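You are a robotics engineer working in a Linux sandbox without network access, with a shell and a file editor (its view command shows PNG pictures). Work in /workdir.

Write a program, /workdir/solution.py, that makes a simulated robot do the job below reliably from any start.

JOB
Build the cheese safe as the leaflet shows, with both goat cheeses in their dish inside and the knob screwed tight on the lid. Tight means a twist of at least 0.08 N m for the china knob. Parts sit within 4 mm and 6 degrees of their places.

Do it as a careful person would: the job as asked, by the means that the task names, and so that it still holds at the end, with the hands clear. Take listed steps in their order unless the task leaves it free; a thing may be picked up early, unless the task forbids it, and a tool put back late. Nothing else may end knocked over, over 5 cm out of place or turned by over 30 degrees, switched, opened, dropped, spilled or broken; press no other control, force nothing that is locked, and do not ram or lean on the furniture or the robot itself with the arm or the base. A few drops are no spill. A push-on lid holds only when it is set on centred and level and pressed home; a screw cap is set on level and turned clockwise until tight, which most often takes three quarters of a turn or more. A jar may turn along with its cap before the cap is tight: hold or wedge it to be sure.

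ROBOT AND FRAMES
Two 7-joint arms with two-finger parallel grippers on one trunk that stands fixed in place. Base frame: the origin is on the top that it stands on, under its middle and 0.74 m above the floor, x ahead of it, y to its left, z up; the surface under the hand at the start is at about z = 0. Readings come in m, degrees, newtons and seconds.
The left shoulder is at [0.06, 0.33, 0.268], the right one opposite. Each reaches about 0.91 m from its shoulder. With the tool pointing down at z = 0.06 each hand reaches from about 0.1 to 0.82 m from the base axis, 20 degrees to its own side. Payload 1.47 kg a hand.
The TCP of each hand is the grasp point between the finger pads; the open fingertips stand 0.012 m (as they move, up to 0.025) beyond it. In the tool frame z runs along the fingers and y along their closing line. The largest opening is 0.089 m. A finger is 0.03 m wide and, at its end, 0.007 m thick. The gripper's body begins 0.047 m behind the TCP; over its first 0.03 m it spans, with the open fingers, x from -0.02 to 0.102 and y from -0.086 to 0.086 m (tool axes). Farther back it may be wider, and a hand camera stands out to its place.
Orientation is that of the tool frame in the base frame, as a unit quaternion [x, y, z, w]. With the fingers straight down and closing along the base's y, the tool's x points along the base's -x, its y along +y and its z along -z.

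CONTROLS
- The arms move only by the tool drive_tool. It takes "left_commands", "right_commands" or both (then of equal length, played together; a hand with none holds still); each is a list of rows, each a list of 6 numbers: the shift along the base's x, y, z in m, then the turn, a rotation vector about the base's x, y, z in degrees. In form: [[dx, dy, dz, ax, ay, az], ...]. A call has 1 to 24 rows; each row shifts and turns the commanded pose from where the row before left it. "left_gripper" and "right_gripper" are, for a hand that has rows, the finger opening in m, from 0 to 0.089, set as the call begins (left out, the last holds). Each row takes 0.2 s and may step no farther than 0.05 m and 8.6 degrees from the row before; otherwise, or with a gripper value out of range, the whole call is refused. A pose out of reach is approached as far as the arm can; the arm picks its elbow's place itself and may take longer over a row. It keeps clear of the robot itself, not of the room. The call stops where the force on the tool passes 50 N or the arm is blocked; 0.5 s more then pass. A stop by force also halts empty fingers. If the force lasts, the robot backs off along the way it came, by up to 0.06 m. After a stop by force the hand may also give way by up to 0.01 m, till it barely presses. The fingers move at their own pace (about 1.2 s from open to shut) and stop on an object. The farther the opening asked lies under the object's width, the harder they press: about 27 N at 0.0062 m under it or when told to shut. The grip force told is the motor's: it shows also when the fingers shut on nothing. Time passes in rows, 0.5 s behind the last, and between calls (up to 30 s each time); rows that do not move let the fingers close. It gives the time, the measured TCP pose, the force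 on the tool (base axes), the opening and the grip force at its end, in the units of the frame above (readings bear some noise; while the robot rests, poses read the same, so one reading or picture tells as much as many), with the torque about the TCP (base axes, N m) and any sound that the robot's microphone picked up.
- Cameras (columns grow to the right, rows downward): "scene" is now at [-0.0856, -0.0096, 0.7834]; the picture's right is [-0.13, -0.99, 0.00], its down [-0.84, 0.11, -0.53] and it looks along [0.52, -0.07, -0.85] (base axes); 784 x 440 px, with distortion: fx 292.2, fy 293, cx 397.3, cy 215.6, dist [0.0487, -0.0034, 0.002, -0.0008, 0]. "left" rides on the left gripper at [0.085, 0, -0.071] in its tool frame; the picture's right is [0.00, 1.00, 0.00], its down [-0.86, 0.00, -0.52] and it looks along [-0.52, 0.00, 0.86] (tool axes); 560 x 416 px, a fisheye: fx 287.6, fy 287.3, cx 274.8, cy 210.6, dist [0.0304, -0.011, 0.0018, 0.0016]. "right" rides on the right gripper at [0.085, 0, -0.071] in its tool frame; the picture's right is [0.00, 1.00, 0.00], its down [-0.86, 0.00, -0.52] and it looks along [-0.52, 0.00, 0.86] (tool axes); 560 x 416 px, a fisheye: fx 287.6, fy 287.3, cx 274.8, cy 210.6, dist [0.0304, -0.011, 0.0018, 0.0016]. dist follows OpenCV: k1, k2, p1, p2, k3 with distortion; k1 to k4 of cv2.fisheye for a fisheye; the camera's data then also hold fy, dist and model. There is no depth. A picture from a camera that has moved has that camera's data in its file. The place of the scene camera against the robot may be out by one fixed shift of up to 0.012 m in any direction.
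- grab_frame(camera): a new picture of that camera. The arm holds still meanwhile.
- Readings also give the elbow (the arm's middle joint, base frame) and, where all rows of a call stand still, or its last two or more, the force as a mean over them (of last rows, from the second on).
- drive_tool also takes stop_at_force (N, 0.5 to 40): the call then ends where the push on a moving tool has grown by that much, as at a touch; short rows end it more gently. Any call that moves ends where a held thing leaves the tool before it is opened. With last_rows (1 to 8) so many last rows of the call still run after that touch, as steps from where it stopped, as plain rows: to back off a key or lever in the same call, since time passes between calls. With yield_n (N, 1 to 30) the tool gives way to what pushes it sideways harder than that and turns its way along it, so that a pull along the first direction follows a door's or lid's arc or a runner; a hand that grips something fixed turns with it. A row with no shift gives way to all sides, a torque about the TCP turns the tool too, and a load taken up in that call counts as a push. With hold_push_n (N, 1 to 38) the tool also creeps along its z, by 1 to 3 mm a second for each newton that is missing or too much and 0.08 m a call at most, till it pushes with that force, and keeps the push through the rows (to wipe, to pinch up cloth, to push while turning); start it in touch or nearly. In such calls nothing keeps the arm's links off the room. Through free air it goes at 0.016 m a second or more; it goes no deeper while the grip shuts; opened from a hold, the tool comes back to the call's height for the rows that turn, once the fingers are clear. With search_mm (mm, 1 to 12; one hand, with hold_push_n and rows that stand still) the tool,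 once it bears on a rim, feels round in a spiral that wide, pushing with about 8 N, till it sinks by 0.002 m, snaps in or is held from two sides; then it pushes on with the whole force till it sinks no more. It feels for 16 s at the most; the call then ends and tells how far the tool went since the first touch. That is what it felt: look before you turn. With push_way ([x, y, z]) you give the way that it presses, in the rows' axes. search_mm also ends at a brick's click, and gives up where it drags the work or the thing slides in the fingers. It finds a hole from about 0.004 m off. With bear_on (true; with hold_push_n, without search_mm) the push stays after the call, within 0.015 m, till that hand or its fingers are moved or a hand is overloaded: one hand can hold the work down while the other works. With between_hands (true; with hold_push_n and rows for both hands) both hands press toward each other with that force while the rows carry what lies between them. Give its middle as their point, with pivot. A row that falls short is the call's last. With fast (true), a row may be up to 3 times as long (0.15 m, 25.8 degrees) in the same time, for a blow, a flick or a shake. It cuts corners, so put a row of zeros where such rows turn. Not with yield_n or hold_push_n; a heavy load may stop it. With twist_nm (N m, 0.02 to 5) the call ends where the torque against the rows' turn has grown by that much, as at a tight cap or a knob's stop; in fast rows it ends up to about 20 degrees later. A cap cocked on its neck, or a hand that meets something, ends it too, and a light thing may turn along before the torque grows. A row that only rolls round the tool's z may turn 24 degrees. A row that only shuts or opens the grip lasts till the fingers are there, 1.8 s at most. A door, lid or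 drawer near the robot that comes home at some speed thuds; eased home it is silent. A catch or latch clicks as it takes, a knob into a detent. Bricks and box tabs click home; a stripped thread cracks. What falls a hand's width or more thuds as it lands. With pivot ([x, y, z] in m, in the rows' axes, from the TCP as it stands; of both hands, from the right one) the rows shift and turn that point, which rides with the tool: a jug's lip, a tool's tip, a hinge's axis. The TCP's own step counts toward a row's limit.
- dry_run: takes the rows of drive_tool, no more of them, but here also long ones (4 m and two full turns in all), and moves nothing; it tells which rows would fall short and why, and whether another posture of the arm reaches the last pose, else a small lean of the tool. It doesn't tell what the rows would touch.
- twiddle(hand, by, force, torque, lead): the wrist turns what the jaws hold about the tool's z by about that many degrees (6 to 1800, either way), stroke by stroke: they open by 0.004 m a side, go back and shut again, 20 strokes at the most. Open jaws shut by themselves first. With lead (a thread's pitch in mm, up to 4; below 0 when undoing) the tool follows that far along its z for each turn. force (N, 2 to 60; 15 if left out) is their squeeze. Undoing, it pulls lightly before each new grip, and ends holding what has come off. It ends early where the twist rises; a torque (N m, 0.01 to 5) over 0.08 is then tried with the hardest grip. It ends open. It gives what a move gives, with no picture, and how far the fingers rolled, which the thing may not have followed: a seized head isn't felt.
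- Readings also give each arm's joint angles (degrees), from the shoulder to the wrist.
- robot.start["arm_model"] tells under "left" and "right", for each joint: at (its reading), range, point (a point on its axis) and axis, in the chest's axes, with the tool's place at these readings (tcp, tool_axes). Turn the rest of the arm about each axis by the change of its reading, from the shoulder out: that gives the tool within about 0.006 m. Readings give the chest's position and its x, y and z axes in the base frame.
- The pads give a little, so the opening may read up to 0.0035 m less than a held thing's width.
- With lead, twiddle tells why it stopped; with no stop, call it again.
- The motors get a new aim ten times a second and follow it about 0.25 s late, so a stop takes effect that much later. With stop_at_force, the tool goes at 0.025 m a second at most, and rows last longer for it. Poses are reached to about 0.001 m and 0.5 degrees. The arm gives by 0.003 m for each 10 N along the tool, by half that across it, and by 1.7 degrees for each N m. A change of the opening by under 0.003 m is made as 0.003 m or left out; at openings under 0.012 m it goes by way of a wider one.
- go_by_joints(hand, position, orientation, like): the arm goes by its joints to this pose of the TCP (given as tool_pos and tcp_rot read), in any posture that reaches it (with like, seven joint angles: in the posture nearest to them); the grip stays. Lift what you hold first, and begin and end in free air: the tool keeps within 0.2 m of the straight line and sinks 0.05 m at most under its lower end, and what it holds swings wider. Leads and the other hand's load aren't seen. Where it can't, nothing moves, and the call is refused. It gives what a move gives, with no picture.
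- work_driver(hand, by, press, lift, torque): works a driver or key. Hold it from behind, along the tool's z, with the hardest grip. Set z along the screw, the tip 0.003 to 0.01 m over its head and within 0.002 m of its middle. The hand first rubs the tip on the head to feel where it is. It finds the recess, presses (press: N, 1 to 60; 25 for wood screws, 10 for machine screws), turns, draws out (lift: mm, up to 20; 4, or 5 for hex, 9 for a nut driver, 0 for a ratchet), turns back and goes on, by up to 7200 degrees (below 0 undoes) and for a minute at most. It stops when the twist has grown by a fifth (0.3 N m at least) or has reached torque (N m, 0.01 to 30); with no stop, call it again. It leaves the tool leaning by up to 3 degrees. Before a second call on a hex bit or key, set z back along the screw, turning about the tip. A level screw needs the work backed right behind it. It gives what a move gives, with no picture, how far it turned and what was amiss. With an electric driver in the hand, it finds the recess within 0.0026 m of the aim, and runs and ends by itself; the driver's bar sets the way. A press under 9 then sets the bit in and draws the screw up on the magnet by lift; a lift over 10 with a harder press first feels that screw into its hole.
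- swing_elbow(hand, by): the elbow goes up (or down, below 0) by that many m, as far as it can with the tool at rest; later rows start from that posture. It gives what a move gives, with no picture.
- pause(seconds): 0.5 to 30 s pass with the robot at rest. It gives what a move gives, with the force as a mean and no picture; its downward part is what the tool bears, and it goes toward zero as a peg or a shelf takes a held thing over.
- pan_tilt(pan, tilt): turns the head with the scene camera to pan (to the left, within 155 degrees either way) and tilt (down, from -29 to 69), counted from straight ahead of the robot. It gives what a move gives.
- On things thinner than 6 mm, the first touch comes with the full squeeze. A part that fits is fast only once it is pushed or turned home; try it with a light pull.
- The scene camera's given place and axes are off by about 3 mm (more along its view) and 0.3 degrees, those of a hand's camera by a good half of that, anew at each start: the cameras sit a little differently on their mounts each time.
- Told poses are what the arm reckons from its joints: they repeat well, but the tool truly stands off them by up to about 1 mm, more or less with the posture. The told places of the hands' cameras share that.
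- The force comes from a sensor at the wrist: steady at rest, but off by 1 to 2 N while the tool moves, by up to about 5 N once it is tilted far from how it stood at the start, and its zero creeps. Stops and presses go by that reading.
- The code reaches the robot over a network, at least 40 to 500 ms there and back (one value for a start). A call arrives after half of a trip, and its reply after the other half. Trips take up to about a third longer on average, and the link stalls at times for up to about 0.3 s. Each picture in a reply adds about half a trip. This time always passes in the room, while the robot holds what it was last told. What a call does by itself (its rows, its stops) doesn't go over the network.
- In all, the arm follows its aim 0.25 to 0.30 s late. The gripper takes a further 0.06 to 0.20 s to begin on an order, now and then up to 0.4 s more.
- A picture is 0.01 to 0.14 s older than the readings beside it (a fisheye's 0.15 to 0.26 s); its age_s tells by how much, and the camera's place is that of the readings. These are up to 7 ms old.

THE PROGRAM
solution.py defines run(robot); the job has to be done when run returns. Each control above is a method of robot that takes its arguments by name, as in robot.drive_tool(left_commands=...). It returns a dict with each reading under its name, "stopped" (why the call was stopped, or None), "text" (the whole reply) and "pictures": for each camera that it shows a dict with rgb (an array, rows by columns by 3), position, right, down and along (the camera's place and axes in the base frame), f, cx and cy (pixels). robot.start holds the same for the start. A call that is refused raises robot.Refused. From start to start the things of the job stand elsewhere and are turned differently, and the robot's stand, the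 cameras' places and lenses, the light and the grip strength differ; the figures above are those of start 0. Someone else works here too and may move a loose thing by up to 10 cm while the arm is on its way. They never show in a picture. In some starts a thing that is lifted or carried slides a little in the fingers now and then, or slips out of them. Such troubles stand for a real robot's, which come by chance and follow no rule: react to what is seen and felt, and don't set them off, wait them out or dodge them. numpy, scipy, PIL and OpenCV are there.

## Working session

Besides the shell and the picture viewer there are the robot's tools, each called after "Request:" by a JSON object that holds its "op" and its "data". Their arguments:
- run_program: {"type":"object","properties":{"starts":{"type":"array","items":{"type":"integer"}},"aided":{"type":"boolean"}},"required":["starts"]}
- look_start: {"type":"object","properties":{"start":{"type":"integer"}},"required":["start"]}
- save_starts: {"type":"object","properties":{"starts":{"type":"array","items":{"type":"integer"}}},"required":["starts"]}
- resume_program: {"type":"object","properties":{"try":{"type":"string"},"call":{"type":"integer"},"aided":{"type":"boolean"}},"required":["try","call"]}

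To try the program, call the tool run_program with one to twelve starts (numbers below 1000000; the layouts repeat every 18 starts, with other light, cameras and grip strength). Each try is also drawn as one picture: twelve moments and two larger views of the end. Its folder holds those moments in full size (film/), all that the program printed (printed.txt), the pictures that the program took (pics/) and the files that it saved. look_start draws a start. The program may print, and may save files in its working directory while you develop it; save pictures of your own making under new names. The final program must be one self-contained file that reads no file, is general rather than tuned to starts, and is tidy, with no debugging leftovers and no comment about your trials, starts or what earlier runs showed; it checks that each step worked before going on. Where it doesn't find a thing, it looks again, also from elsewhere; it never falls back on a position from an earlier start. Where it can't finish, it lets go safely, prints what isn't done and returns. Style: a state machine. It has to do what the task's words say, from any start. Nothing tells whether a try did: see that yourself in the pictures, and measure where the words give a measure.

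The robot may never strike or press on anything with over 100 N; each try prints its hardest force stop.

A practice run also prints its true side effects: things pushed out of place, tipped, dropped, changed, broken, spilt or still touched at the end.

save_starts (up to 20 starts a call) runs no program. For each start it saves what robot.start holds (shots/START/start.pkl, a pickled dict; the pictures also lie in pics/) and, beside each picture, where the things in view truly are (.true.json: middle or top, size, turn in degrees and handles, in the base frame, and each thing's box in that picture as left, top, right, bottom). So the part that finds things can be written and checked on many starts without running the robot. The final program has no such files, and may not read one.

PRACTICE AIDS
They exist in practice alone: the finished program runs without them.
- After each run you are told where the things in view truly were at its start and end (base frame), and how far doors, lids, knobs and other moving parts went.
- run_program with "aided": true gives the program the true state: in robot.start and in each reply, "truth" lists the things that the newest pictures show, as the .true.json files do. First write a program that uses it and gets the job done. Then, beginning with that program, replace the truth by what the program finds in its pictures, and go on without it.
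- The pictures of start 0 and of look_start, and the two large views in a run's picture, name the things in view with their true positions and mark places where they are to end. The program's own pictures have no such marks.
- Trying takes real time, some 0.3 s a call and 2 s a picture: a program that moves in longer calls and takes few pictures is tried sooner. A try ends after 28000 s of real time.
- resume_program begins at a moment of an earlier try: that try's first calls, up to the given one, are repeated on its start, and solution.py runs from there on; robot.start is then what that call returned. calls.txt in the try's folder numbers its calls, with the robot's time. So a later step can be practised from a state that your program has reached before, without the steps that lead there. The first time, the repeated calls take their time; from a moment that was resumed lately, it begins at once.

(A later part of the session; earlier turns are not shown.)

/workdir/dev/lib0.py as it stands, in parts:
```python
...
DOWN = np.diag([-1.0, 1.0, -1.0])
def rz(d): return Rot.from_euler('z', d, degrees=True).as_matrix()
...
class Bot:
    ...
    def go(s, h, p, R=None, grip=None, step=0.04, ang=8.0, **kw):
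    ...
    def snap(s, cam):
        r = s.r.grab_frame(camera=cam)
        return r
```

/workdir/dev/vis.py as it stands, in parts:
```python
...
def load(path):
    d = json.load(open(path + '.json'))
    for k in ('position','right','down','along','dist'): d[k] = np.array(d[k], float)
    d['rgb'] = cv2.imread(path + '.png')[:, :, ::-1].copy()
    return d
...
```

```bash
cd /workdir; cat $(ls -d runs/* | tail -1)/printed.txt | cut -c1-900 | head -62
```

```text
left at [0.3492 0.     0.2001] err [-0.8  0.   0.1] [ 0.14 -0.08  0.13] F [-0.1, -0.2, 0.2] w 0.0888 J [34.2, -4.1, 14.4, 126.2, 1.0, 57.9, -101.9] t 1.5
pause [-0.5  0.5  0.2] [0.11 0.03 0.02] [0.1, -0.1, 0.2] [34.1, -4.2, 14.3, 126.3, 1.2, 57.8, -102.3] 2.6
pause [-0.5  0.5  0.2] [0.11 0.03 0.02] [0.1, -0.2, 0.2] [34.1, -4.2, 14.3, 126.2, 1.2, 57.8, -102.3] 3.8
pause [-0.5  0.5  0.2] [0.11 0.03 0.02] [0.0, -0.1, 0.1] [34.1, -4.2, 14.3, 126.2, 1.2, 57.8, -102.3] 5.0
zero [-0.5  0.5  0.2] [0.11 0.03 0.02] [0.0, -0.1, 0.1] [34.1, -4.2, 14.3, 126.2, 1.2, 57.8, -102.3] 5.9
zero [-0.5  0.5  0.2] [0.11 0.03 0.02] [0.0, -0.1, 0.2] [34.1, -4.2, 14.3, 126.2, 1.2, 57.8, -102.3] 6.8
zero [-0.5  0.5  0.2] [0.11 0.03 0.02] [0.1, -0.2, 0.1] [34.1, -4.2, 14.3, 126.2, 1.2, 57.8, -102.3] 7.8
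ax0 +1 [-0.5  0.5  0.2] [0.11 0.03 0.02] [0.1, -0.2, 0.2] [34.1, -4.2, 14.3, 126.2, 1.2, 57.8, -102.3] 8.7
ax0 +1 [0.7 0.4 0.1] [0.11 0.03 0.02] [0.1, -0.2, 0.2] [34.1, -4.0, 14.3, 126.1, 1.1, 57.9, -102.3] 9.6
ax0 +1 [0.7 0.3 0.2] [0.11 0.03 0.02] [0.1, -0.2, 0.2] [34.1, -4.0, 14.3, 126.1, 1.1, 57.9, -102.3] 10.6
ax0 +1 [0.7 0.3 0.1] [0.11 0.03 0.02] [0.1, -0.2, 0.2] [34.1, -4.0, 14.3, 126.1, 1.1, 57.9, -102.3] 11.5
ax0 -1 [0.7 0.3 0.1] [0.11 0.03 0.02] [0.0, -0.3, 0.2] [34.1, -4.0, 14.3, 126.1, 1.1, 57.9, -102.3] 12.4
ax0 -1 [0.7 0.3 0.2] [0.11 0.03 0.02] [0.0, -0.3, 0.1] [34.1, -4.0, 14.3, 126.1, 1.1, 57.9, -102.3] 13.3
ax0 -1 [0.7 0.3 0.2] [0.11 0.03 0.02] [0.0, -0.2, 0.2] [34.1, -4.0, 14.3, 126.1, 1.1, 57.9, -102.3] 14.2
ax0 -1 [-0.6  0.5  0. ] [0.   0.   0.02] [0.2, -0.2, 0.1] [34.1, -4.2, 14.3, 126.3, 1.2, 57.8, -102.3] 15.1
ax1 +1 [-0.5  0.6 -0.1] [0.11 0.03 0.02] [0.2, -0.3, 0.1] [34.1, -4.2, 14.3, 126.2, 1.2, 57.8, -102.3] 16.0
ax1 +1 [-0.5  0.6 -0.1] [0.11 0.03 0.02] [0.1, -0.3, 0.2] [34.1, -4.2, 14.3, 126.3, 1.2, 57.8, -102.3] 17.0
ax1 +1 [-0.5  0.6 -0.1] [0.11 0.03 0.02] [0.1, -0.3, 0.2] [34.1, -4.2, 14.3, 126.2, 1.2, 57.8, -102.3] 17.9
ax1 +1 [-0.2  1.6  0.1] [0.   0.   0.02] [0.1, 0.2, 0.0] [34.1, -4.3, 14.2, 126.4, 1.2, 57.8, -102.4] 18.9
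ax1 -1 [-0.3  1.5  0.1] [0.11 0.03 0.02] [0.2, 0.0, 0.1] [34.1, -4.3, 14.3, 126.4, 1.2, 57.8, -102.4] 19.8
ax1 -1 [-0.4  0.5 -0.2] [ 0.11  0.03 -0.09] [0.1, -0.3, 0.1] [34.1, -4.1, 14.3, 126.2, 1.2, 57.8, -102.3] 20.8
ax1 -1 [-0.3  0.6 -0.1] [0.11 0.03 0.02] [0.1, -0.3, 0.1] [34.1, -4.2, 14.3, 126.3, 1.2, 57.8, -102.3] 21.7
ax1 -1 [-0.3  0.6 -0.1] [0.11 0.03 0.02] [0.0, -0.2, 0.2] [34.1, -4.2, 14.3, 126.3, 1.2, 57.8, -102.3] 22.6
ax2 +1 [-0.3  0.6 -0.1] [0.11 0.03 0.02] [0.1, -0.2, 0.1] [34.1, -4.2, 14.3, 126.3, 1.2, 57.8, -102.3] 23.6
ax2 +1 [-0.5  0.6  1. ] [0.11 0.03 0.02] [0.2, 0.0, 0.1] [34.1, -4.2, 14.3, 126.2, 1.2, 58.0, -102.3] 24.4
ax2 +1 [-0.5  0.6  0.9] [0.11 0.03 0.02] [0.2, -0.1, 0.2] [34.1, -4.2, 14.3, 126.2, 1.2, 58.0, -102.3] 25.4
ax2 +1 [-0.5  0.6  1. ] [0.11 0.03 0.02] [0.3, 0.0, 0.2] [34.1, -4.2, 14.3, 126.2, 1.2, 58.0, -102.3] 26.3
ax2 -1 [-0.5  0.6  1. ] [0.11 0.03 0.02] [0.3, -0.2, 0.2] [34.1, -4.2, 14.3, 126.2, 1.2, 58.0, -102.3] 27.2
ax2 -1 [-0.5  0.6  1. ] [0.11 0.03 0.02] [0.2, -0.2, 0.3] [34.1, -4.2, 14.3, 126.2, 1.2, 58.0, -102.3] 28.1
ax2 -1 [-0.5  0.6  1. ] [0.11 0.03 0.02] [0.2, -0.2, 0.1] [34.1, -4.2, 14.3, 126.2, 1.2, 58.0, -102.3] 29.1
ax2 -1 [-0.2  0.5 -0.5] [0.11 0.03 0.02] [0.1, -0.2, 0.2] [34.1, -4.1, 14.3, 126.3, 1.2, 57.8, -102.3] 30.0
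rx +1 [-0.2  0.5 -0.4] [0.11 0.03 0.02] [0.0, -0.2, 0.2] [34.1, -4.2, 14.3, 126.3, 1.2, 57.8, -102.3] 30.9
rx +1 [-0.4  0.6 -0.6] [ 0.58  0.04 -0.09] [0.2, -0.2, 0.2] [34.2, -3.9, 14.5, 125.9, 0.6, 58.2, -101.8] 31.8
rx +1 [-0.2  0.4 -0.4] [ 0.5  -0.1   0.02] [0.2, -0.1, 0.3] [34.2, -3.9, 14.5, 125.9, 0.7, 58.2, -101.8] 32.9
rx -1 [-0.2  0.4 -0.4] [ 0.5  -0.1   0.02] [0.1, -0.2, 0.3] [34.2, -3.9, 14.5, 125.9, 0.7, 58.2, -101.8] 33.8
rx -1 [ 0.   0.4 -0.2] [0.   0.   0.02] [0.2, -0.1, 0.3] [34.1, -4.2, 14.3, 126.2, 1.2, 57.8, -102.3] 34.7
rx -1 [-0.1  0.2 -0.2] [0.11 0.03 0.02] [0.3, -0.2, 0.4] [34.1, -4.1, 14.3, 126.2, 1.2, 57.9, -102.2] 35.6
z6 -1 [-0.3  0.1 -6.3] [0.11 0.03 0.02] [0.1, -0.4, 0.4] [34.1, -3.6, 14.4, 126.7, 1.0, 56.9, -102.1] 37.0
z6 -1 [ -0.4   0.4 -11.8] [0.11 0.03 0.02] [0.4, -0.2, 0.4] [34.1, -3.3, 14.4, 127.3, 0.9, 55.9, -102.1] 38.3
z6 -1 [ -0.1   0.3 -17.7] [0.11 0.03 0.02] [0.2, 0.0, 0.5] [34.1, -2.8, 14.5, 127.9, 0.8, 54.9, -102.0] 39.7
z6 +1 [ -0.3   0.1 -11.8] [0.   0.   0.02] [0.2, -0.3, 0.4] [34.1, -3.3, 14.5, 127.3, 0.9, 55.8, -102.1] 41.0
z6 +1 [-0.3 -0.  -5.3] [0.   0.   0.02] [0.2, -0.3, 0.5] [34.1, -3.8, 14.4, 126.8, 1.1, 56.9, -102.2] 42.3
z6 +1 [-0.5  0.1  0.5] [0.   0.   0.02] [0.4, -0.2, 0.5] [34.0, -4.2, 14.4, 126.2, 1.2, 57.9, -102.2] 43.6
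{'stopped': None, 'text': 'left hand would fall short: row 1 (row 1: joint 2, 4 at its end (1 is at the shoulder); short by 0.005 m and 0.0 degrees; no clear posture reaches the last pose from here; it does with the tool turned by [-8.0, 13.0, 0.0] degrees about the base axes)', 'left hand would fall short': 'row 1 (row 1: joint 2, 4 at its end (1 is at the shoulder); short by 0.005 m and 0.0 degrees; no clear posture reaches the last pose from here; it does with the tool turned by [-8.0, 13.0, 0.0] degrees about the base axes)', 'pictures': {}}
{'stopped': None, 'text': 'left hand would fall short: row 2 (row 2: joint 2, 4 at its end (1 is at the shoulder); short by 0.004 m and 0.0 degrees; another posture of the arm reaches the last pose)', 'left hand would fall short': 'row 2 (row 2: joint 2, 4 at its end (1 is at the shoulder); short by 0.004 m and 0.0 degrees; another posture of the arm reaches the last pose)', 'pictures': {}}
{'stopped': None, 'text': 'left hand would fall short: row 2 (row 2: joint 2, 4 at its end (1 is at the shoulder); short by 0.005 m and 0.0 degrees; another posture of the arm reaches the last pose)', 'left hand would fall short': 'row 2 (row 2: joint 2, 4 at its end (1 is at the shoulder); short by 0.005 m and 0.0 degrees; another posture of the arm reaches the last pose)', 'pictures': {}}
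{'stopped': None, 'text': 'left hand would fall short: row 2 (row 2: joint 2, 7 at its end (1 is at the shoulder); short by 0.063 m and 0.0 degrees; no clear posture reaches the last pose from here)', 'left hand would fall short': 'row 2 (row 2: joint 2, 7 at its end (1 is at the shoulder); short by 0.063 m and 0.0 degrees; no clear posture reaches the last pose from here)', 'pictures': {}}
{'stopped': None, 'text': "right hand would fall short: row 1 (row 1: the arm would meet the robot's body; short by 0.223 m and 0.0 degrees; no clear posture reaches the last pose from here)", 'right hand would fall short': "row 1 (row 1: the arm would meet the robot's body; short by 0.223 m and 0.0 degrees; no clear posture reaches the last pose from here)", 'pictures': {}}
{'stopped': None, 'text': "right hand would fall short: row 1, 2 (row 1: the arm would meet the robot's body; short by 0.0 m and 88.0 degrees; no clear posture reaches the last pose from here)", 'right hand would fall short': "row 1, 2 (row 1: the arm would meet the robot's body; short by 0.0 m and 88.0 degrees; no clear posture reaches the last pose from here)", 'pictures': {}}
{'stopped': None, 'text': 'right hand would fall short: row 2 (row 2: joint 2, 4 at its end (1 is at the shoulder); short by 0.095 m and 0.0 degrees; no clear posture reaches the last pose from here; it does with the tool turned by [-30.0, 0.0, 0.0] degrees about the base axes)', 'right hand would fall short': 'row 2 (row 2: joint 2, 4 at its end (1 is at the shoulder); short by 0.095 m and 0.0 degrees; no clear posture reaches the last pose from here; it does with the tool turned by [-30.0, 0.0, 0.0] degrees about the base axes)', 'pictures': {}}
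{'left': {'at': [27.05, -3.37, 3.34, 117.97, 0.22, 65.37, -149.74], 'range': [[-175.0, 175.0], [-116.0, 118.0], [-175.0, 175.0], [-3.0, 181.0], [-175.0, 175.0], [-95.0, 178.0], [-175.0, 175.0]], 'point': [[0.06, 0.33, 0.0], [0.06, 0.33, 0.0], [0.0447, 0.3378, 0.2925], [0.0899, 0.3113, 0.2956], [0.3865, 0.1377, 0.2234], [0.3865, 0.1377, 0.2234], [0.4521, 0.0993, 0.1265]], 'axis': [[0.0, 0.0, -1.0], [0.4548, 0.8906, 0.0], [0.0523, -0.0267, -0.9983], [0.5058, 0.8626, 0.0034], [-0.785, 0.4586, 0.4164], [0.5045, 0.8634, 0.0], [-0.0003, 0.0002, 1.0]], 'slides': [False, False, False, False, False, False, False], 'tcp': [0.4522, 0.0993, -0.0233], 'tool_axes': [[-1.0, 0.0006, -0.0003], [0.0006, 1.0, -0.0002], [0.0003, -0.0002, -1.0]]}, 'right': {'at': [71.23, -47.32, -41.8, 131.01, -29.25, 88.09, -139.04], 'range': [[-175.0, 175.0], [-116.0, 118.0], [-175.0, 175.0], [-3.0, 181.0], [-175.0, 175.0]
['Refused', 'start']
```

```bash
cd /workdir; python3 -c "
import json,pickle,numpy as np
for i in range(18):
    t=json.load(open(f'shots/{i}/pics/000_scene.true.json'))['things']
    print(i,' | '.join('%s z%s tilt %s r%.3f'%(x['name'][-5:],x['foot_top_z'],x.get('tilt'),np.hypot(x['centre'][0]-.06,x['centre'][1]+.33)) for x in t if x['name'] in ('goat cheese','china knob','blue stoneware dish')), [ (x['name'],x['size']) for x in t if x.get('tilt') and x['name']!='goat cheese'])
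sz={}
for i in range(18):
    for x in json.load(open(f'shots/{i}/pics/000_scene.true.json'))['things']:
        sz.setdefault(x['name'],set()).add(tuple(x.get('size',[])))
print(sz)
for i in range(18):
    s=pickle.load(open(f'shots/{i}/start.pkl','rb'))
    print(i,[(c,p['f'],p['cx'],p['cy'],p['rgb'].shape[:2]) for c,p in s['pictures'].items()], s['pictures']['scene']['position'])
"
```

```text
0  dish z[0.01, 0.026] tilt 0 r0.257 | heese z[0.01, 0.044] tilt 0 r0.294 | heese z[0.01, 0.044] tilt 0 r0.281 |  knob z[0.01, 0.041] tilt 0 r0.167 []
1  dish z[0.01, 0.026] tilt 0 r0.207 | heese z[0.01, 0.044] tilt 0 r0.203 | heese z[-0.003, 0.045] tilt 18 r0.116 |  knob z[0.0, 0.031] tilt 0 r0.168 []
2  dish z[0.01, 0.026] tilt 0 r0.302 | heese z[0.01, 0.044] tilt 0 r0.287 | heese z[0.01, 0.044] tilt 0 r0.189 |  knob z[0.0, 0.031] tilt 0 r0.157 []
3  dish z[0.01, 0.026] tilt 0 r0.319 | heese z[0.01, 0.044] tilt 0 r0.258 | heese z[0.0, 0.034] tilt 0 r0.128 |  knob z[0.0, 0.031] tilt 0 r0.271 []
4  dish z[0.01, 0.026] tilt 0 r0.150 | heese z[0.01, 0.044] tilt 0 r0.185 | heese z[0.0, 0.034] tilt 0 r0.114 |  knob z[0.0, 0.031] tilt 0 r0.122 []
5  dish z[0.01, 0.026] tilt 0 r0.318 | heese z[-0.005, 0.051] tilt 26 r0.328 | heese z[0.01, 0.044] tilt 0 r0.221 |  knob z[0.0, 0.031] tilt 0 r0.111 []
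6  dish z[0.01, 0.026] tilt 0 r0.241 | heese z[0.01, 0.044] tilt 0 r0.289 | heese z[0.0, 0.034] tilt 0 r0.156 |  knob z[0.01, 0.041] tilt 0 r0.160 []
7  dish z[0.01, 0.026] tilt 0 r0.230 | heese z[0.01, 0.044] tilt 0 r0.238 | heese z[0.0, 0.034] tilt 0 r0.124 |  knob z[0.0, 0.031] tilt 0 r0.103 []
8  dish z[0.01, 0.026] tilt 0 r0.271 | heese z[-0.005, 0.052] tilt 26 r0.295 | heese z[0.0, 0.034] tilt 0 r0.119 |  knob z[0.0, 0.031] tilt 0 r0.170 []
9  dish z[0.01, 0.026] tilt 0 r0.175 | heese z[0.01, 0.044] tilt 0 r0.193 | heese z[0.01, 0.044] tilt 0 r0.165 |  knob z[0.0, 0.031] tilt 0 r0.118 []
10  dish z[0.01, 0.026] tilt 0 r0.265 | heese z[0.01, 0.044] tilt 0 r0.281 | heese z[0.01, 0.044] tilt 0 r0.220 |  knob z[0.0, 0.031] tilt 180 r0.238 [('china knob', [0.03, 0.03, 0.031])]
11  dish z[0.01, 0.026] tilt 0 r0.298 | heese z[0.01, 0.044] tilt 0 r0.298 | heese z[0.01, 0.044] tilt 0 r0.180 |  knob z[0.0, 0.031] tilt 0 r0.166 []
12  dish z[0.01, 0.026] tilt 0 r0.198 | heese z[-0.011, 0.054] tilt 102 r0.278 | heese z[-0.005, 0.053] tilt 30 r0.142 |  knob z[0.0, 0.031] tilt 0 r0.111 []
13  dish z[0.01, 0.026] tilt 0 r0.241 | heese z[0.01, 0.044] tilt 0 r0.296 | heese z[-0.002, 0.047] tilt 20 r0.183 |  knob z[0.0, 0.031] tilt 0 r0.212 []
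14  dish z[0.01, 0.026] tilt 0 r0.257 | heese z[0.01, 0.044] tilt 0 r0.244 | heese z[0.01, 0.044] tilt 0 r0.131 |  knob z[0.0, 0.031] tilt 0 r0.221 []
15  dish z[0.01, 0.026] tilt 0 r0.228 | heese z[0.01, 0.044] tilt 0 r0.256 | heese z[0.01, 0.044] tilt 0 r0.184 |  knob z[0.0, 0.031] tilt 0 r0.090 []
16  dish z[0.01, 0.026] tilt 0 r0.237 | heese z[0.01, 0.044] tilt 0 r0.249 | heese z[0.01, 0.044] tilt 0 r0.196 |  knob z[0.0, 0.031] tilt 0 r0.128 []
17  dish z[0.01, 0.026] tilt 0 r0.292 | heese z[0.01, 0.044] tilt 0 r0.325 | heese z[0.0, 0.034] tilt 0 r0.177 |  knob z[0.0, 0.031] tilt 0 r0.141 []
{'cheese safe base': {(0.196, 0.156, 0.026)}, 'grooved post': {(0.02, 0.02, 0.115)}, 'long gauze panel': {(0.138, 0.006, 0.095)}, 'short gauze panel': {(0.098, 0.006, 0.095)}, 'blue stoneware dish': {(0.116, 0.056, 0.016)}, 'goat cheese': {(0.044, 0.044, 0.034)}, 'cheese safe lid': {(0.188, 0.148, 0.028)}, 'china knob': {(0.03, 0.03, 0.031)}, 'panel board': {(0.26, 0.31, 0.03)}, 'lid board': {(0.26, 0.31, 0.022)}, 'cheese safe leaflet': {(0.42, 0.193, 0.265)}, 'small red t-shirt': {()}}
0 [('scene', 292.2, 397.3, 215.6, (440, 784)), ('right', 287.6, 274.8, 210.6, (416, 560)), ('left', 287.6, 274.8, 210.6, (416, 560))] [-0.0856 -0.0096  0.7834]
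1 [('scene', 333.0, 397.3, 215.6, (440, 784)), ('right', 287.6, 274.8, 210.6, (416, 560)), ('left', 287.6, 274.8, 210.6, (416, 560))] [-0.0938 -0.0034  0.7756]
2 [('scene', 306.6, 397.3, 215.6, (440, 784)), ('right', 287.6, 274.8, 210.6, (416, 560)), ('left', 287.6, 274.8, 210.6, (416, 560))] [-0.0877 -0.0067  0.7811]
3 [('scene', 285.7, 397.3, 215.6, (440, 784)), ('right', 287.6, 274.8, 210.6, (416, 560)), ('left', 287.6, 274.8, 210.6, (416, 560))] [-0.0888  0.0035  0.7799]
4 [('scene', 301.8, 397.3, 215.6, (440, 784)), ('right', 287.6, 274.8, 210.6, (416, 560)), ('left', 287.6, 274.8, 210.6, (416, 560))] [-0.0932 -0.01    0.7766]
5 [('scene', 261.2, 397.3, 215.6, (440, 784)), ('right', 287.6, 274.8, 210.6, (416, 560)), ('left', 287.6, 274.8, 210.6, (416, 560))] [-0.0859 -0.0084  0.783 ]
6 [('scene', 284.4, 397.3, 215.6, (440, 784)), ('right', 287.6, 274.8, 210.6, (416, 560)), ('left', 287.6, 274.8, 210.6, (416, 560))] [-0.0909 -0.0195  0.7803]
7 [('scene', 343.8, 397.3, 215.6, (440, 784)), ('right', 287.6, 274.8, 210.6, (416, 560)), ('left', 287.6, 274.8, 210.6, (416, 560))] [-9.300e-02  3.000e-04  7.761e-01]
8 [('scene', 273.0, 397.3, 215.6, (440, 784)), ('right', 287.6, 274.8, 210.6, (416, 560)), ('left', 287.6, 274.8, 210.6, (416, 560))] [-0.0858 -0.0088  0.7833]
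9 [('scene', 272.4, 397.3, 215.6, (440, 784)), ('right', 287.6, 274.8, 210.6, (416, 560)), ('left', 287.6, 274.8, 210.6, (416, 560))] [-0.0944 -0.0092  0.7755]
10 [('scene', 259.6, 397.3, 215.6, (440, 784)), ('right', 287.6, 274.8, 210.6, (416, 560)), ('left', 287.6, 274.8, 210.6, (416, 560))] [-0.0854  0.0012  0.783 ]
11 [('scene', 267.7, 397.3, 215.6, (440, 784)), ('right', 287.6, 274.8, 210.6, (416, 560)), ('left', 287.6, 274.8, 210.6, (416, 560))] [-0.0855 -0.0072  0.7833]
12 [('scene', 337.3, 397.3, 215.6, (440, 784)), ('right', 287.6, 274.8, 210.6, (416, 560)), ('left', 287.6, 274.8, 210.6, (416, 560))] [-9.190e-02 -7.000e-04  7.771e-01]
13 [('scene', 355.0, 397.3, 215.6, (440, 784)), ('right', 287.6, 274.8, 210.6, (416, 560)), ('left', 287.6, 274.8, 210.6, (416, 560))] [-0.0865 -0.0094  0.7826]
14 [('scene', 290.0, 397.3, 215.6, (440, 784)), ('right', 287.6, 274.8, 210.6, (416, 560)), ('left', 287.6, 274.8, 210.6, (416, 560))] [-0.0933  0.0117  0.7767]
15 [('scene', 264.5, 397.3, 215.6, (440, 784)), ('right', 287.6, 274.8, 210.6, (416, 560)), ('left', 287.6, 274.8, 210.6, (416, 560))] [-0.0928 -0.0032  0.7764]
16 [('scene', 267.4, 397.3, 215.6, (440, 784)), ('right', 287.6, 274.8, 210.6, (416, 560)), ('left', 287.6, 274.8, 210.6, (416, 560))] [-0.0918 -0.0206  0.7799]
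17 [('scene', 281.9, 397.3, 215.6, (440, 784)), ('right', 287.6, 274.8, 210.6, (416, 560)), ('left', 287.6, 274.8, 210.6, (416, 560))] [-0.0876 -0.0054  0.7811]
```

```bash
cd /workdir
cat > dev/kin.py <<'EOF'
def skew(a):
    return np.array([[0, -a[2], a[1]], [a[2], 0, -a[0]], [-a[1], a[0], 0.0]])
class Chain:
    def __init__(self, model, chest):
        self.q0 = np.radians(model['at']); self.lim = np.radians(model['range'])
        self.point = np.array(model['point']) + chest
        self.axis = np.array(model['axis']); self.axis /= np.linalg.norm(self.axis, axis=1, keepdims=True)
        self.tcp = np.array(model['tcp']) + chest
        self.tool = Rot.from_matrix(np.array(model['tool_axes']).T).as_matrix()
        self.K = [skew(a) for a in self.axis]
    def forward(self, q):
        q = np.atleast_2d(q) - self.q0; n = len(q)
        R = np.tile(np.eye(3), (n, 1, 1)); t = np.zeros((n, 3)); pts = []; axs = []
        for j in range(7):
            pts.append(R @ self.point[j] + t); axs.append(R @ self.axis[j]); K = self.K[j]
            R = R @ (np.eye(3) + np.sin(q[:, j, None, None]) * K + (1 - np.cos(q[:, j, None, None])) * (K @ K))
            t = pts[-1] - R @ self.point[j]
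        return R @ self.tcp + t, R @ self.tool, np.stack(pts, 1), np.stack(axs, 1)
    def solve(self, p, R, q, steps=60, margin=np.radians(3)):
        q = q.copy()
        for i in range(steps):
            tp, tR, pts, axs = self.forward(q)
            e = np.concatenate([p - tp, 0.2 * Rot.from_matrix(R @ tR.transpose(0, 2, 1)).as_rotvec()], 1)
            J = np.concatenate([np.cross(axs, tp[:, None] - pts), 0.2 * axs], 2).transpose(0, 2, 1)
            for k in range(2):
                dq = (J.transpose(0, 2, 1) @ np.linalg.solve(J @ J.transpose(0, 2, 1) + 2e-4 * np.eye(6), e[..., None]))[..., 0]
                stuck = ((q <= self.lim[:, 0] + margin) & (dq < 0)) | ((q >= self.lim[:, 1] - margin) & (dq > 0))
                J = J * ~stuck[:, None]
            dq *= np.minimum(1, 0.4 / (np.abs(dq).max(1, keepdims=True) + 1e-9))
            q = np.clip(q + dq, self.lim[:, 0] + margin, self.lim[:, 1] - margin)
        return q, np.linalg.norm(e, axis=1) < 5e-4
EOF
cat dev/lib0.py dev/kin.py > solution.py; cat >> solution.py <<'EOF'
def run(robot):
    b = Bot(robot)
    ch = Chain(robot.start['arm_model']['left'], np.array(robot.start['chest position']))
    R0 = rz(60) @ DOWN; p0 = np.array([0.35, 0.05, 0.2])
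    r = robot.go_by_joints(hand='left', position=list(p0), orientation=list(Rot.from_matrix(R0).as_quat())); print(r['text'])
    print(ch.forward(np.radians(r['left_joint angles']))[0])
    rng = np.random.default_rng(0); c = np.zeros(3); log = []
    for i in range(90):
        dz = [1, 2, 4][i // 30] * (1 if (i // 5) % 2 else -1)
        d = np.r_[rng.uniform(-.5, .5, 2), dz]; c = c + d
        r = robot.drive_tool(left_commands=[list(d / 1000) + [0, 0, 0]] + [[0] * 6] * (i % 2))
        p, R = np.array(r['left_tool_pos']), Rot.from_quat(r['left_tcp_rot']).as_matrix()
        e = (p - p0) * 1000 - c; a = Rot.from_matrix(R @ R0.T).as_rotvec(degrees=True)
        log.append(np.r_[d, e, a]); print(d.round(2), e.round(2), a.round(2))
    b.last = r
    # cheese
    b.go('right', [0.346, -0.303, 0.15], DOWN)
    b.go('right', [0.346, -0.303, 0.042], DOWN, grip=0.06)
    for w in (0.05, 0.047, 0.044, 0.041):
        r = robot.drive_tool(right_commands=[[0] * 6] * 2, right_gripper=w); print(w, r['right_grip_width'], r['right_grasp_force'], r['right_force'], r['right_moment'])
        if r['right_grasp_force'] > 2: break
    b.last = r
    b.go('right', [0.346, -0.303, 0.08], DOWN); b.snap('right')
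    r = robot.pause(seconds=1); print(r['text'])
    b.go('right', [0.346, -0.303, 0.042], DOWN)
    r = robot.drive_tool(right_commands=[[0] * 6] * 2, right_gripper=0.06)
    b.go('right', [0.346, -0.303, 0.1], DOWN); b.snap('right')
EOF
```

```text
(no output)
```

Request:
{"op": "run_program", "data": {"starts": [2]}}

```text
start 2: the program ran to its end; ended at 99 s after 104 calls; force stops 0; side effects: none; picture: runs/006_start2/film.png
truly, at the start (base frame, m): cheese safe base middle [0.391, 0.002, 0.013], turned 0.0 degrees; grooved post middle [0.275, 0.39, 0.068], turned -90.0 degrees; grooved post middle [0.275, 0.33, 0.068], turned 0.0 degrees; grooved post middle [0.275, 0.27, 0.068], turned -90.0 degrees; grooved post middle [0.275, 0.21, 0.068], turned 0.0 degrees; long gauze panel middle [0.505, 0.355, 0.057], turned -90.0 degrees; long gauze panel middle [0.405, 0.355, 0.057], turned -90.0 degrees; short gauze panel middle [0.455, 0.225, 0.057], turned -90.0 degrees; short gauze panel middle [0.35, 0.225, 0.057], turned -90.0 degrees; blue stoneware dish middle [0.332, -0.198, 0.018], turned -90.0 degrees; goat cheese middle [0.346, -0.303, 0.027], turned 127.0 degrees; goat cheese middle [0.242, -0.38, 0.027], turned 88.0 degrees; cheese safe lid middle [0.468, -0.26, 0.036], turned -90.0 degrees; china knob middle [0.133, -0.191, 0.016], turned 114.0 degrees; panel board middle [0.39, 0.3, 0.015], turned -90.0 degrees; small red t-shirt middle [0.661, 0.029, 0.032], its own corners (two of the hem, then the upper outer ends) [[0.576, 0.014, 0.002], [0.653, 0.033, 0.001], [0.709, -0.069, 0.001], [0.604, 0.103, 0.001]], the middle of its top edge [0.751, 0.001, 0.002], 21% lying open
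truly, at the end (base frame, m): cheese safe base middle [0.391, 0.002, 0.013], turned 0.0 degrees; grooved post middle [0.275, 0.39, 0.068], turned -90.0 degrees; grooved post middle [0.275, 0.33, 0.068], turned 0.0 degrees; grooved post middle [0.275, 0.27, 0.068], turned -90.0 degrees; grooved post middle [0.275, 0.21, 0.068], turned 0.0 degrees; long gauze panel middle [0.505, 0.355, 0.057], turned -90.0 degrees; long gauze panel middle [0.405, 0.355, 0.057], turned -90.0 degrees; short gauze panel middle [0.455, 0.225, 0.057], turned -90.0 degrees; short gauze panel middle [0.35, 0.225, 0.057], turned -90.0 degrees; blue stoneware dish middle [0.332, -0.198, 0.018], turned -90.0 degrees; goat cheese middle [0.346, -0.303, 0.027], turned 127.0 degrees; goat cheese middle [0.242, -0.38, 0.027], turned 88.0 degrees; cheese safe lid middle [0.468, -0.26, 0.036], turned -90.0 degrees; china knob middle [0.133, -0.191, 0.016], turned 114.0 degrees; lid board middle [0.39, -0.26, 0.011], turned -90.0 degrees; panel board middle [0.39, 0.3, 0.015], turned -90.0 degrees
 0.5 ] [-0.1  -0.06 -0.1 ]
[ 0.36 -0.44  4.  ] [-0.48 -0.15  0.  ] [-0.1  -0.06 -0.1 ]
[-0.12 -0.07 -4.  ] [-0.46  0.02 -0.2 ] [ 0.   0.  -0.1]
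[-0.01  0.48 -4.  ] [-0.35 -0.75 -0.1 ] [-0.1  -0.06 -0.1 ]
[ 0.28 -0.19 -4.  ] [-0.53 -0.36 -0.3 ] [-0.1  -0.06 -0.1 ]
[-0.23  0.36 -4.  ] [-0.4   0.17 -0.2 ] [-0.1  -0.06 -0.1 ]
[ 0.38  0.01 -4.  ] [-0.18 -0.44  0.3 ] [-0.1  -0.06 -0.1 ]
[-0.16  0.49  4.  ] [-0.02  0.17 -0.  ] [-0.1  -0.06 -0.1 ]
[-0.18 -0.32  4.  ] [-0.04 -0.91  0.1 ] [-0.1  -0.06 -0.1 ]
[0.38 0.31 4.  ] [-0.02  0.17 -0.  ] [-0.1  -0.06 -0.1 ]
[0.17 0.46 4.  ] [-0.79 -0.18  0.7 ] [-0.1  -0.06 -0.1 ]
[0.43 0.25 4.  ] [-0.01 -0.53 -0.5 ] [-0.1  -0.06 -0.1 ]
right at [ 0.3462 -0.3032  0.1499] err [ 0.2 -0.2 -0.1] [0.11 0.11 0.  ] F [-0.3, 0.0, -0.2] w 0.0889 J [43.4, -38.6, -38.1, 157.7, -27.0, 57.5, -152.8] t 87.0
right at [ 0.3458 -0.3032  0.0428] err [-0.2 -0.2  0.8] [0.   0.23 0.  ] F [0.2, -0.1, 0.0] w 0.0601 J [49.9, -16.0, -50.8, 164.6, -26.7, 28.5, -155.9] t 88.2
0.05 0.0499 0.0 [0.1, 0.0, -0.1] [0.0, 0.02, 0.0]
0.047 0.0468 0.1 [0.2, 0.1, -0.2] [-0.02, 0.03, 0.01]
0.044 0.0441 0.0 [0.1, 0.0, -0.2] [0.01, 0.02, 0.01]
0.041 0.0437 5.0 [0.1, 0.0, 0.4] [-0.01, 0.03, 0.0]
right at [ 0.3457 -0.3025  0.0801] err [-0.3  0.5  0.1] [ 0.   -0.11  0.  ] F [-0.3, -0.5, -0.8] w 0.0437 J [45.5, -26.3, -45.4, 163.3, -29.6, 39.6, -153.2] t 93.3
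time: 95.1
left_tool_pos: [0.3538, 0.053, 0.2003]
left_tcp_rot: [-0.499, 0.866, -0.001, 0.0]
left_force: [-0.3, 0.2, -0.5]
left_mean force: [-0.22, 0.19, -0.47]
left_moment: [-0.05, -0.06, -0.01]
left_grip_width: 0.0889
left_grasp_force: 0.1
left_joint angles: [22.6, -11.5, 19.8, 133.3, 4.6, 57.6, -80.5]
left_elbow: [0.044, 0.3169, 0.565]
right_tool_pos: [0.3457, -0.3024, 0.0799]
right_tcp_rot: [0.0, 1.0, 0.0, -0.001]
right_force: [0.1, -0.1, -0.5]
right_mean force: [0.09, -0.13, -0.39]
right_moment: [0.02, 0.02, -0.01]
right_grip_width: 0.0437
right_grasp_force: 5.0
right_joint angles: [45.7, -26.1, -45.4, 163.2, -29.5, 39.7, -153.2]
right_elbow: [0.02, -0.4251, 0.547]
chest position: [0.0001, -0.0, 0.2679]
chest axes: [[1.0, 0.0, 0.0], [0.0, 1.0, 0.0], [0.0, 0.0, 1.0]]
head pan, tilt: [-5.3, 60.0]
right at [ 0.3461 -0.3028  0.0422] err [0.1 0.2 0.2] [-0.11  0.23  0.  ] F [-0.5, -1.0, 1.9] w 0.0437 J [50.1, -15.8, -50.9, 164.6, -26.7, 28.3, -155.8] t 95.9
right at [ 0.3458 -0.3032  0.0989] err [-0.2 -0.2 -1.1] [ 0.   -0.11  0.  ] F [0.2, 0.2, -0.2] w 0.0597 J [44.4, -30.5, -43.2, 162.2, -29.5, 45.0, -152.8] t 98.7
```

```bash
cd /workdir; cat $(ls -d runs/* | tail -1)/printed.txt | cut -c1-200 | sed -n '1,8p;20,112p'
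```

```text
time: 2.2
left_tool_pos: [0.3498, 0.0501, 0.1997]
left_tcp_rot: [-0.499, 0.867, -0.001, 0.0]
left_force: [-0.1, 0.0, 0.7]
left_moment: [0.0, -0.02, -0.01]
left_grip_width: 0.0889
left_grasp_force: 0.2
left_joint angles: [22.4, -11.7, 20.7, 133.5, 4.9, 57.5, -80.1]
head pan, tilt: [-5.3, 60.0]
[[0.34942118 0.05010393 0.19947759]]
[ 0.14 -0.23 -1.  ] [-0.34  0.23  0.7 ] [-0.1  -0.06 -0.1 ]
[-0.46 -0.48 -1.  ] [ 0.02 -0.09  0.5 ] [-0.1  -0.06 -0.1 ]
[ 0.31  0.41 -1.  ] [-0.19 -0.5   0.5 ] [-0.1  -0.06 -0.1 ]
[ 0.11  0.23 -1.  ] [-0.2   0.17  0.6 ] [-0.1  -0.06 -0.1 ]
[ 0.04  0.44 -1.  ] [-0.64 -0.16  0.5 ] [-0.1  -0.06 -0.1 ]
[ 0.32 -0.5   1.  ] [-0.86  0.33 -0.4 ] [-0.1  -0.06 -0.1 ]
[ 0.36 -0.47  1.  ] [-0.01 -0.5  -0.7 ] [-0.1  -0.06 -0.1 ]
[ 0.23 -0.32  1.  ] [-0.34  0.02 -0.7 ] [-0.1  -0.06 -0.1 ]
[0.36 0.04 1.  ] [ 0.19  0.08 -0.4 ] [-0.1  -0.06 -0.1 ]
[-0.2  -0.08  1.  ] [ 0.39  0.06 -0.5 ] [-0.1  -0.06 -0.1 ]
[-0.47 -0.38 -1.  ] [-0.24 -0.36 -0.9 ] [ 0.   0.  -0.1]
[ 0.17  0.15 -1.  ] [-0.61 -0.51  0.3 ] [-0.1  -0.06 -0.1 ]
[ 0.12 -0.12 -1.  ] [-0.72 -0.59  0.3 ] [-0.1  -0.06 -0.1 ]
[ 0.5   0.48 -1.  ] [-0.02  0.02  0.4 ] [-0.1  -0.06 -0.1 ]
[ 0.19  0.15 -1.  ] [-0.2  -0.13  0.2 ] [-0.1  -0.06 -0.1 ]
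[ 0.19 -0.11  1.  ] [-0.59  0.18  0.2 ] [-0.1  -0.06 -0.1 ]
[-0.36  0.22  1.  ] [-0.13 -0.14  0.5 ] [-0.1  -0.06 -0.1 ]
[ 0.03 -0.19  1.  ] [-0.15 -0.15  0.3 ] [-0.1  -0.06 -0.1 ]
[-0.01  0.39  1.  ] [ 0.06 -0.54  0.3 ] [-0.1  -0.06 -0.1 ]
[ 0.43 -0.14  1.  ] [-0.47 -0.59  0.5 ] [-0.1  -0.06 -0.1 ]
[ 0.07 -0.18 -1.  ] [-0.74 -0.32  0.4 ] [-0.1  -0.06 -0.1 ]
[ 0.09 -0.16 -1.  ] [-0.34 -0.15 -0.  ] [-0.1  -0.06 -0.1 ]
[-0.11  0.39 -1.  ] [-0.53 -0.54  0.1 ] [-0.1  -0.06 -0.1 ]
[-0.27  0.12 -1.  ] [ 0.14  0.33 -0.1 ] [-0.1  -0.06 -0.1 ]
[-0.42  0.33 -1.  ] [-0.24 -0.   -0.3 ] [-0.1  -0.06 -0.1 ]
[ 0.29 -0.26  1.  ] [ 0.17  0.06 -0.2 ] [-0.1  -0.06 -0.1 ]
[ 0.38 -0.44  1.  ] [-0.31 -0.6  -0.1 ] [-0.1  -0.06 -0.1 ]
[-0.16 -0.35  1.  ] [-0.04 -0.25 -0.4 ] [-0.1  -0.06 -0.1 ]
[-0.05  0.3   1.  ] [-0.29 -0.54 -0.3 ] [-0.1  -0.06 -0.1 ]
[-0.27 -0.45  1.  ] [ 0.18 -0.3  -0.3 ] [-0.1  -0.06 -0.1 ]
[-0.1 -0.3 -2. ] [-0.33  0.2   0.3 ] [-0.1  -0.06 -0.1 ]
[-0.41  0.08 -2.  ] [-0.32  0.02 -0.  ] [-0.1  -0.06 -0.1 ]
[-0.2   0.17 -2.  ] [-0.02 -0.15 -0.4 ] [-0.1  -0.06 -0.1 ]
[-0.3   0.44 -2.  ] [ 0.08 -0.29  0.2 ] [-0.1  -0.06 -0.1 ]
[-0.13 -0.39 -2.  ] [ 0.02  0.1  -0.3 ] [-0.1  -0.06 -0.1 ]
[0.13 0.43 2.  ] [ 0.09 -0.42 -0.  ] [-0.1  -0.06 -0.1 ]
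[-0.06  0.45  2.  ] [0.05 0.12 0.2 ] [-0.1  -0.06  0.  ]
[-0.   -0.07  2.  ] [-0.25 -0.5   0.4 ] [-0.1  -0.06 -0.1 ]
[0.12 0.5  2.  ] [-0.07  0.3   0.2 ] [-0.1  -0.06 -0.1 ]
[ 0.45 -0.04  2.  ] [-0.62  0.34  0.2 ] [-0.1  -0.06 -0.1 ]
[ 0.26 -0.   -2.  ] [ 0.12  0.25 -0.1 ] [-0.1  -0.06 -0.1 ]
[ 0.03  0.29 -2.  ] [-0.01  0.06 -0.  ] [-0.1  -0.06 -0.1 ]
[-0.09  0.23 -2.  ] [ 0.08 -0.27 -0.2 ] [-0.1  -0.06 -0.1 ]
[ 0.21  0.43 -2.  ] [ 0.07  0.19 -0.1 ] [-0.1  -0.06 -0.1 ]
[-0.39  0.23 -2.  ] [-0.65 -0.24 -0.2 ] [-0.1  -0.06 -0.1 ]
[0.43 0.47 2.  ] [-0.57  0.4   0.2 ] [-0.1  -0.06 -0.1 ]
[-0.49  0.36  2.  ] [-0.19  0.23  0.1 ] [-0.1  -0.06 -0.1 ]
[0.48 0.46 2.  ] [ 0.23 -0.42  0.3 ] [-0.1  -0.06 -0.1 ]
[-0.35  0.47  2.  ] [-0.42  0.3  -0.  ] [-0.1  -0.06 -0.1 ]
[0.39 0.32 2.  ] [-0.61 -0.22  0.4 ] [-0.1  -0.06 -0.1 ]
[-0.02 -0.27 -2.  ] [-0.39 -0.05 -0.  ] [-0.1  -0.06 -0.1 ]
[ 0.3   0.42 -2.  ] [-0.79 -0.38 -0.  ] [-0.1  -0.06 -0.1 ]
[-0.23  0.04 -2.  ] [-0.66 -0.51 -0.4 ] [-0.1  -0.06 -0.1 ]
[-0.06  0.43 -2.  ] [-0.4   0.15 -0.5 ] [-0.1  -0.06 -0.1 ]
[-0.46  0.23 -2.  ] [-0.14 -0.08  0.2 ] [-0.1  -0.06 -0.1 ]
[ 0.11 -0.47  2.  ] [-0.56 -0.51 -0.3 ] [-0.1  -0.06 -0.1 ]
[ 0.22 -0.48  2.  ] [-0.57 -0.02  0.1 ] [-0.1  -0.06 -0.1 ]
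[0.26 0.01 2.  ] [-0.83  0.27 -0.3 ] [-0.1  -0.06 -0.1 ]
[ 0.43 -0.43  2.  ] [-0.26 -0.8  -0.3 ] [-0.1  -0.06 -0.1 ]
[ 0.34 -0.43  2.  ] [-0.7  -0.17 -0.4 ] [-0.1  -0.06 -0.1 ]
[-0.16 -0.07 -4.  ] [-0.65 -0.4  -0.1 ] [ 0.   0.  -0.1]
[ 0.47  0.06 -4.  ] [-0.71 -0.36 -0.4 ] [-0.1  -0.06 -0.1 ]
[-0.24 -0.26 -4.  ] [-0.27 -0.1  -0.1 ] [-0.1  -0.06 -0.1 ]
[ 0.39 -0.27 -4.  ] [-0.76 -0.03 -0.4 ] [-0.1  -0.06 -0.1 ]
[-0.38 -0.21 -4.  ] [ 0.02 -0.32  0.2 ] [-0.1  -0.06 -0.1 ]
[0.09 0.05 4.  ] [-0.37  0.23  0.1 ] [-0.1  -0.06 -0.1 ]
[0.31 0.06 4.  ] [-0.58 -0.03  0.4 ] [-0.1  -0.06 -0.1 ]
[-0.21 -0.09  4.  ] [-0.17 -0.04  0.2 ] [-0.1  -0.06 -0.1 ]
[0.32 0.13 4.  ] [0.01 0.23 0.5 ] [-0.1  -0.06 -0.1 ]
[ 0.46 -0.13  4.  ] [-0.35  0.06 -0.1 ] [-0.1  -0.06 -0.1 ]
[ 0.05  0.09 -4.  ] [-0.1   0.07 -0.4 ] [ 0.   0.  -0.1]
[ 0.35 -0.35 -4.  ] [-0.35  0.32 -0.2 ] [-0.1  -0.06 -0.1 ]
[-0.09  0.41 -4.  ] [-0.35 -0.09 -0.  ] [-0.1  -0.06 -0.1 ]
[-0.46  0.32 -4.  ] [ 0.1  -0.51  0.1 ] [-0.1  -0.06 -0.1 ]
[-0.08  0.33 -4.  ] [-0.81 -0.94 -0.  ] [-0.1  -0.06 -0.1 ]
[-0.49 -0.13  4.  ] [-0.62 -0.31 -0.1 ] [-0.1  -0.06 -0.1 ]
[-0.42  0.15  4.  ] [-0.3  -0.26 -0.  ] [-0.1  -0.06 -0.1 ]
[-0.23  0.2   4.  ] [-0.07 -0.16  0.3 ] [-0.1  -0.06 -0.1 ]
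[ 0.44 -0.37  4.  ] [-0.52  0.01  0.5 ] [-0.1  -0.06 -0.1 ]
[ 0.36 -0.44  4.  ] [-0.48 -0.15  0.  ] [-0.1  -0.06 -0.1 ]
[-0.12 -0.07 -4.  ] [-0.46  0.02 -0.2 ] [ 0.   0.  -0.1]
[-0.01  0.48 -4.  ] [-0.35 -0.75 -0.1 ] [-0.1  -0.06 -0.1 ]
[ 0.28 -0.19 -4.  ] [-0.53 -0.36 -0.3 ] [-0.1  -0.06 -0.1 ]
[-0.23  0.36 -4.  ] [-0.4   0.17 -0.2 ] [-0.1  -0.06 -0.1 ]
[ 0.38  0.01 -4.  ] [-0.18 -0.44  0.3 ] [-0.1  -0.06 -0.1 ]
[-0.16  0.49  4.  ] [-0.02  0.17 -0.  ] [-0.1  -0.06 -0.1 ]
[-0.18 -0.32  4.  ] [-0.04 -0.91  0.1 ] [-0.1  -0.06 -0.1 ]
[0.38 0.31 4.  ] [-0.02  0.17 -0.  ] [-0.1  -0.06 -0.1 ]
[0.17 0.46 4.  ] [-0.79 -0.18  0.7 ] [-0.1  -0.06 -0.1 ]
[0.43 0.25 4.  ] [-0.01 -0.53 -0.5 ] [-0.1  -0.06 -0.1 ]
right at [ 0.3462 -0.3032  0.1499] err [ 0.2 -0.2 -0.1] [0.11 0.11 0.  ] F [-0.3, 0.0, -0.2] w 0.0889 J [43.4, -38.6, -38.1, 157.7, -27.0, 57.5, -152.8] t 87.0
```

```bash
cd /workdir; cat > tmp/t.py <<'EOF'
import re, numpy as np, cv2
L=[l for l in open('runs/006_start2/printed.txt') if l.count('[')==3 and l.startswith('[') and not l.startswith('[[')]
A=np.array([[float(x) for x in re.findall(r'-?\d+\.\d*',l)] for l in L]); c=np.cumsum(A[:,:3],0); m=c+A[:,3:6]
im=np.full((900,1400,3),255,np.uint8)
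for k in range(3):
    for i in range(len(c)):
        y0=150+300*k
        s=40 if k<2 else 100
        cc=c[i,k] if k<2 else 0; mm=m[i,k] if k<2 else A[i,5]
        off=c[:,k].mean() if k<2 else 0
        cv2.circle(im,(20+15*i,int(y0-(cc-off)*s)),3,(255,0,0),-1); cv2.circle(im,(20+15*i,int(y0-(mm-off)*s)),3,(0,0,255),-1)
    for g in range(-5,6):
        if abs((g-off)*s)<150: cv2.line(im,(0,int(y0-(g-off)*s)),(1400,int(y0-(g-off)*s)),(200,200,200),1)
cv2.imwrite('tmp/a.png',im)
EOF
python3 tmp/t.py
```

```text
(no output)
```

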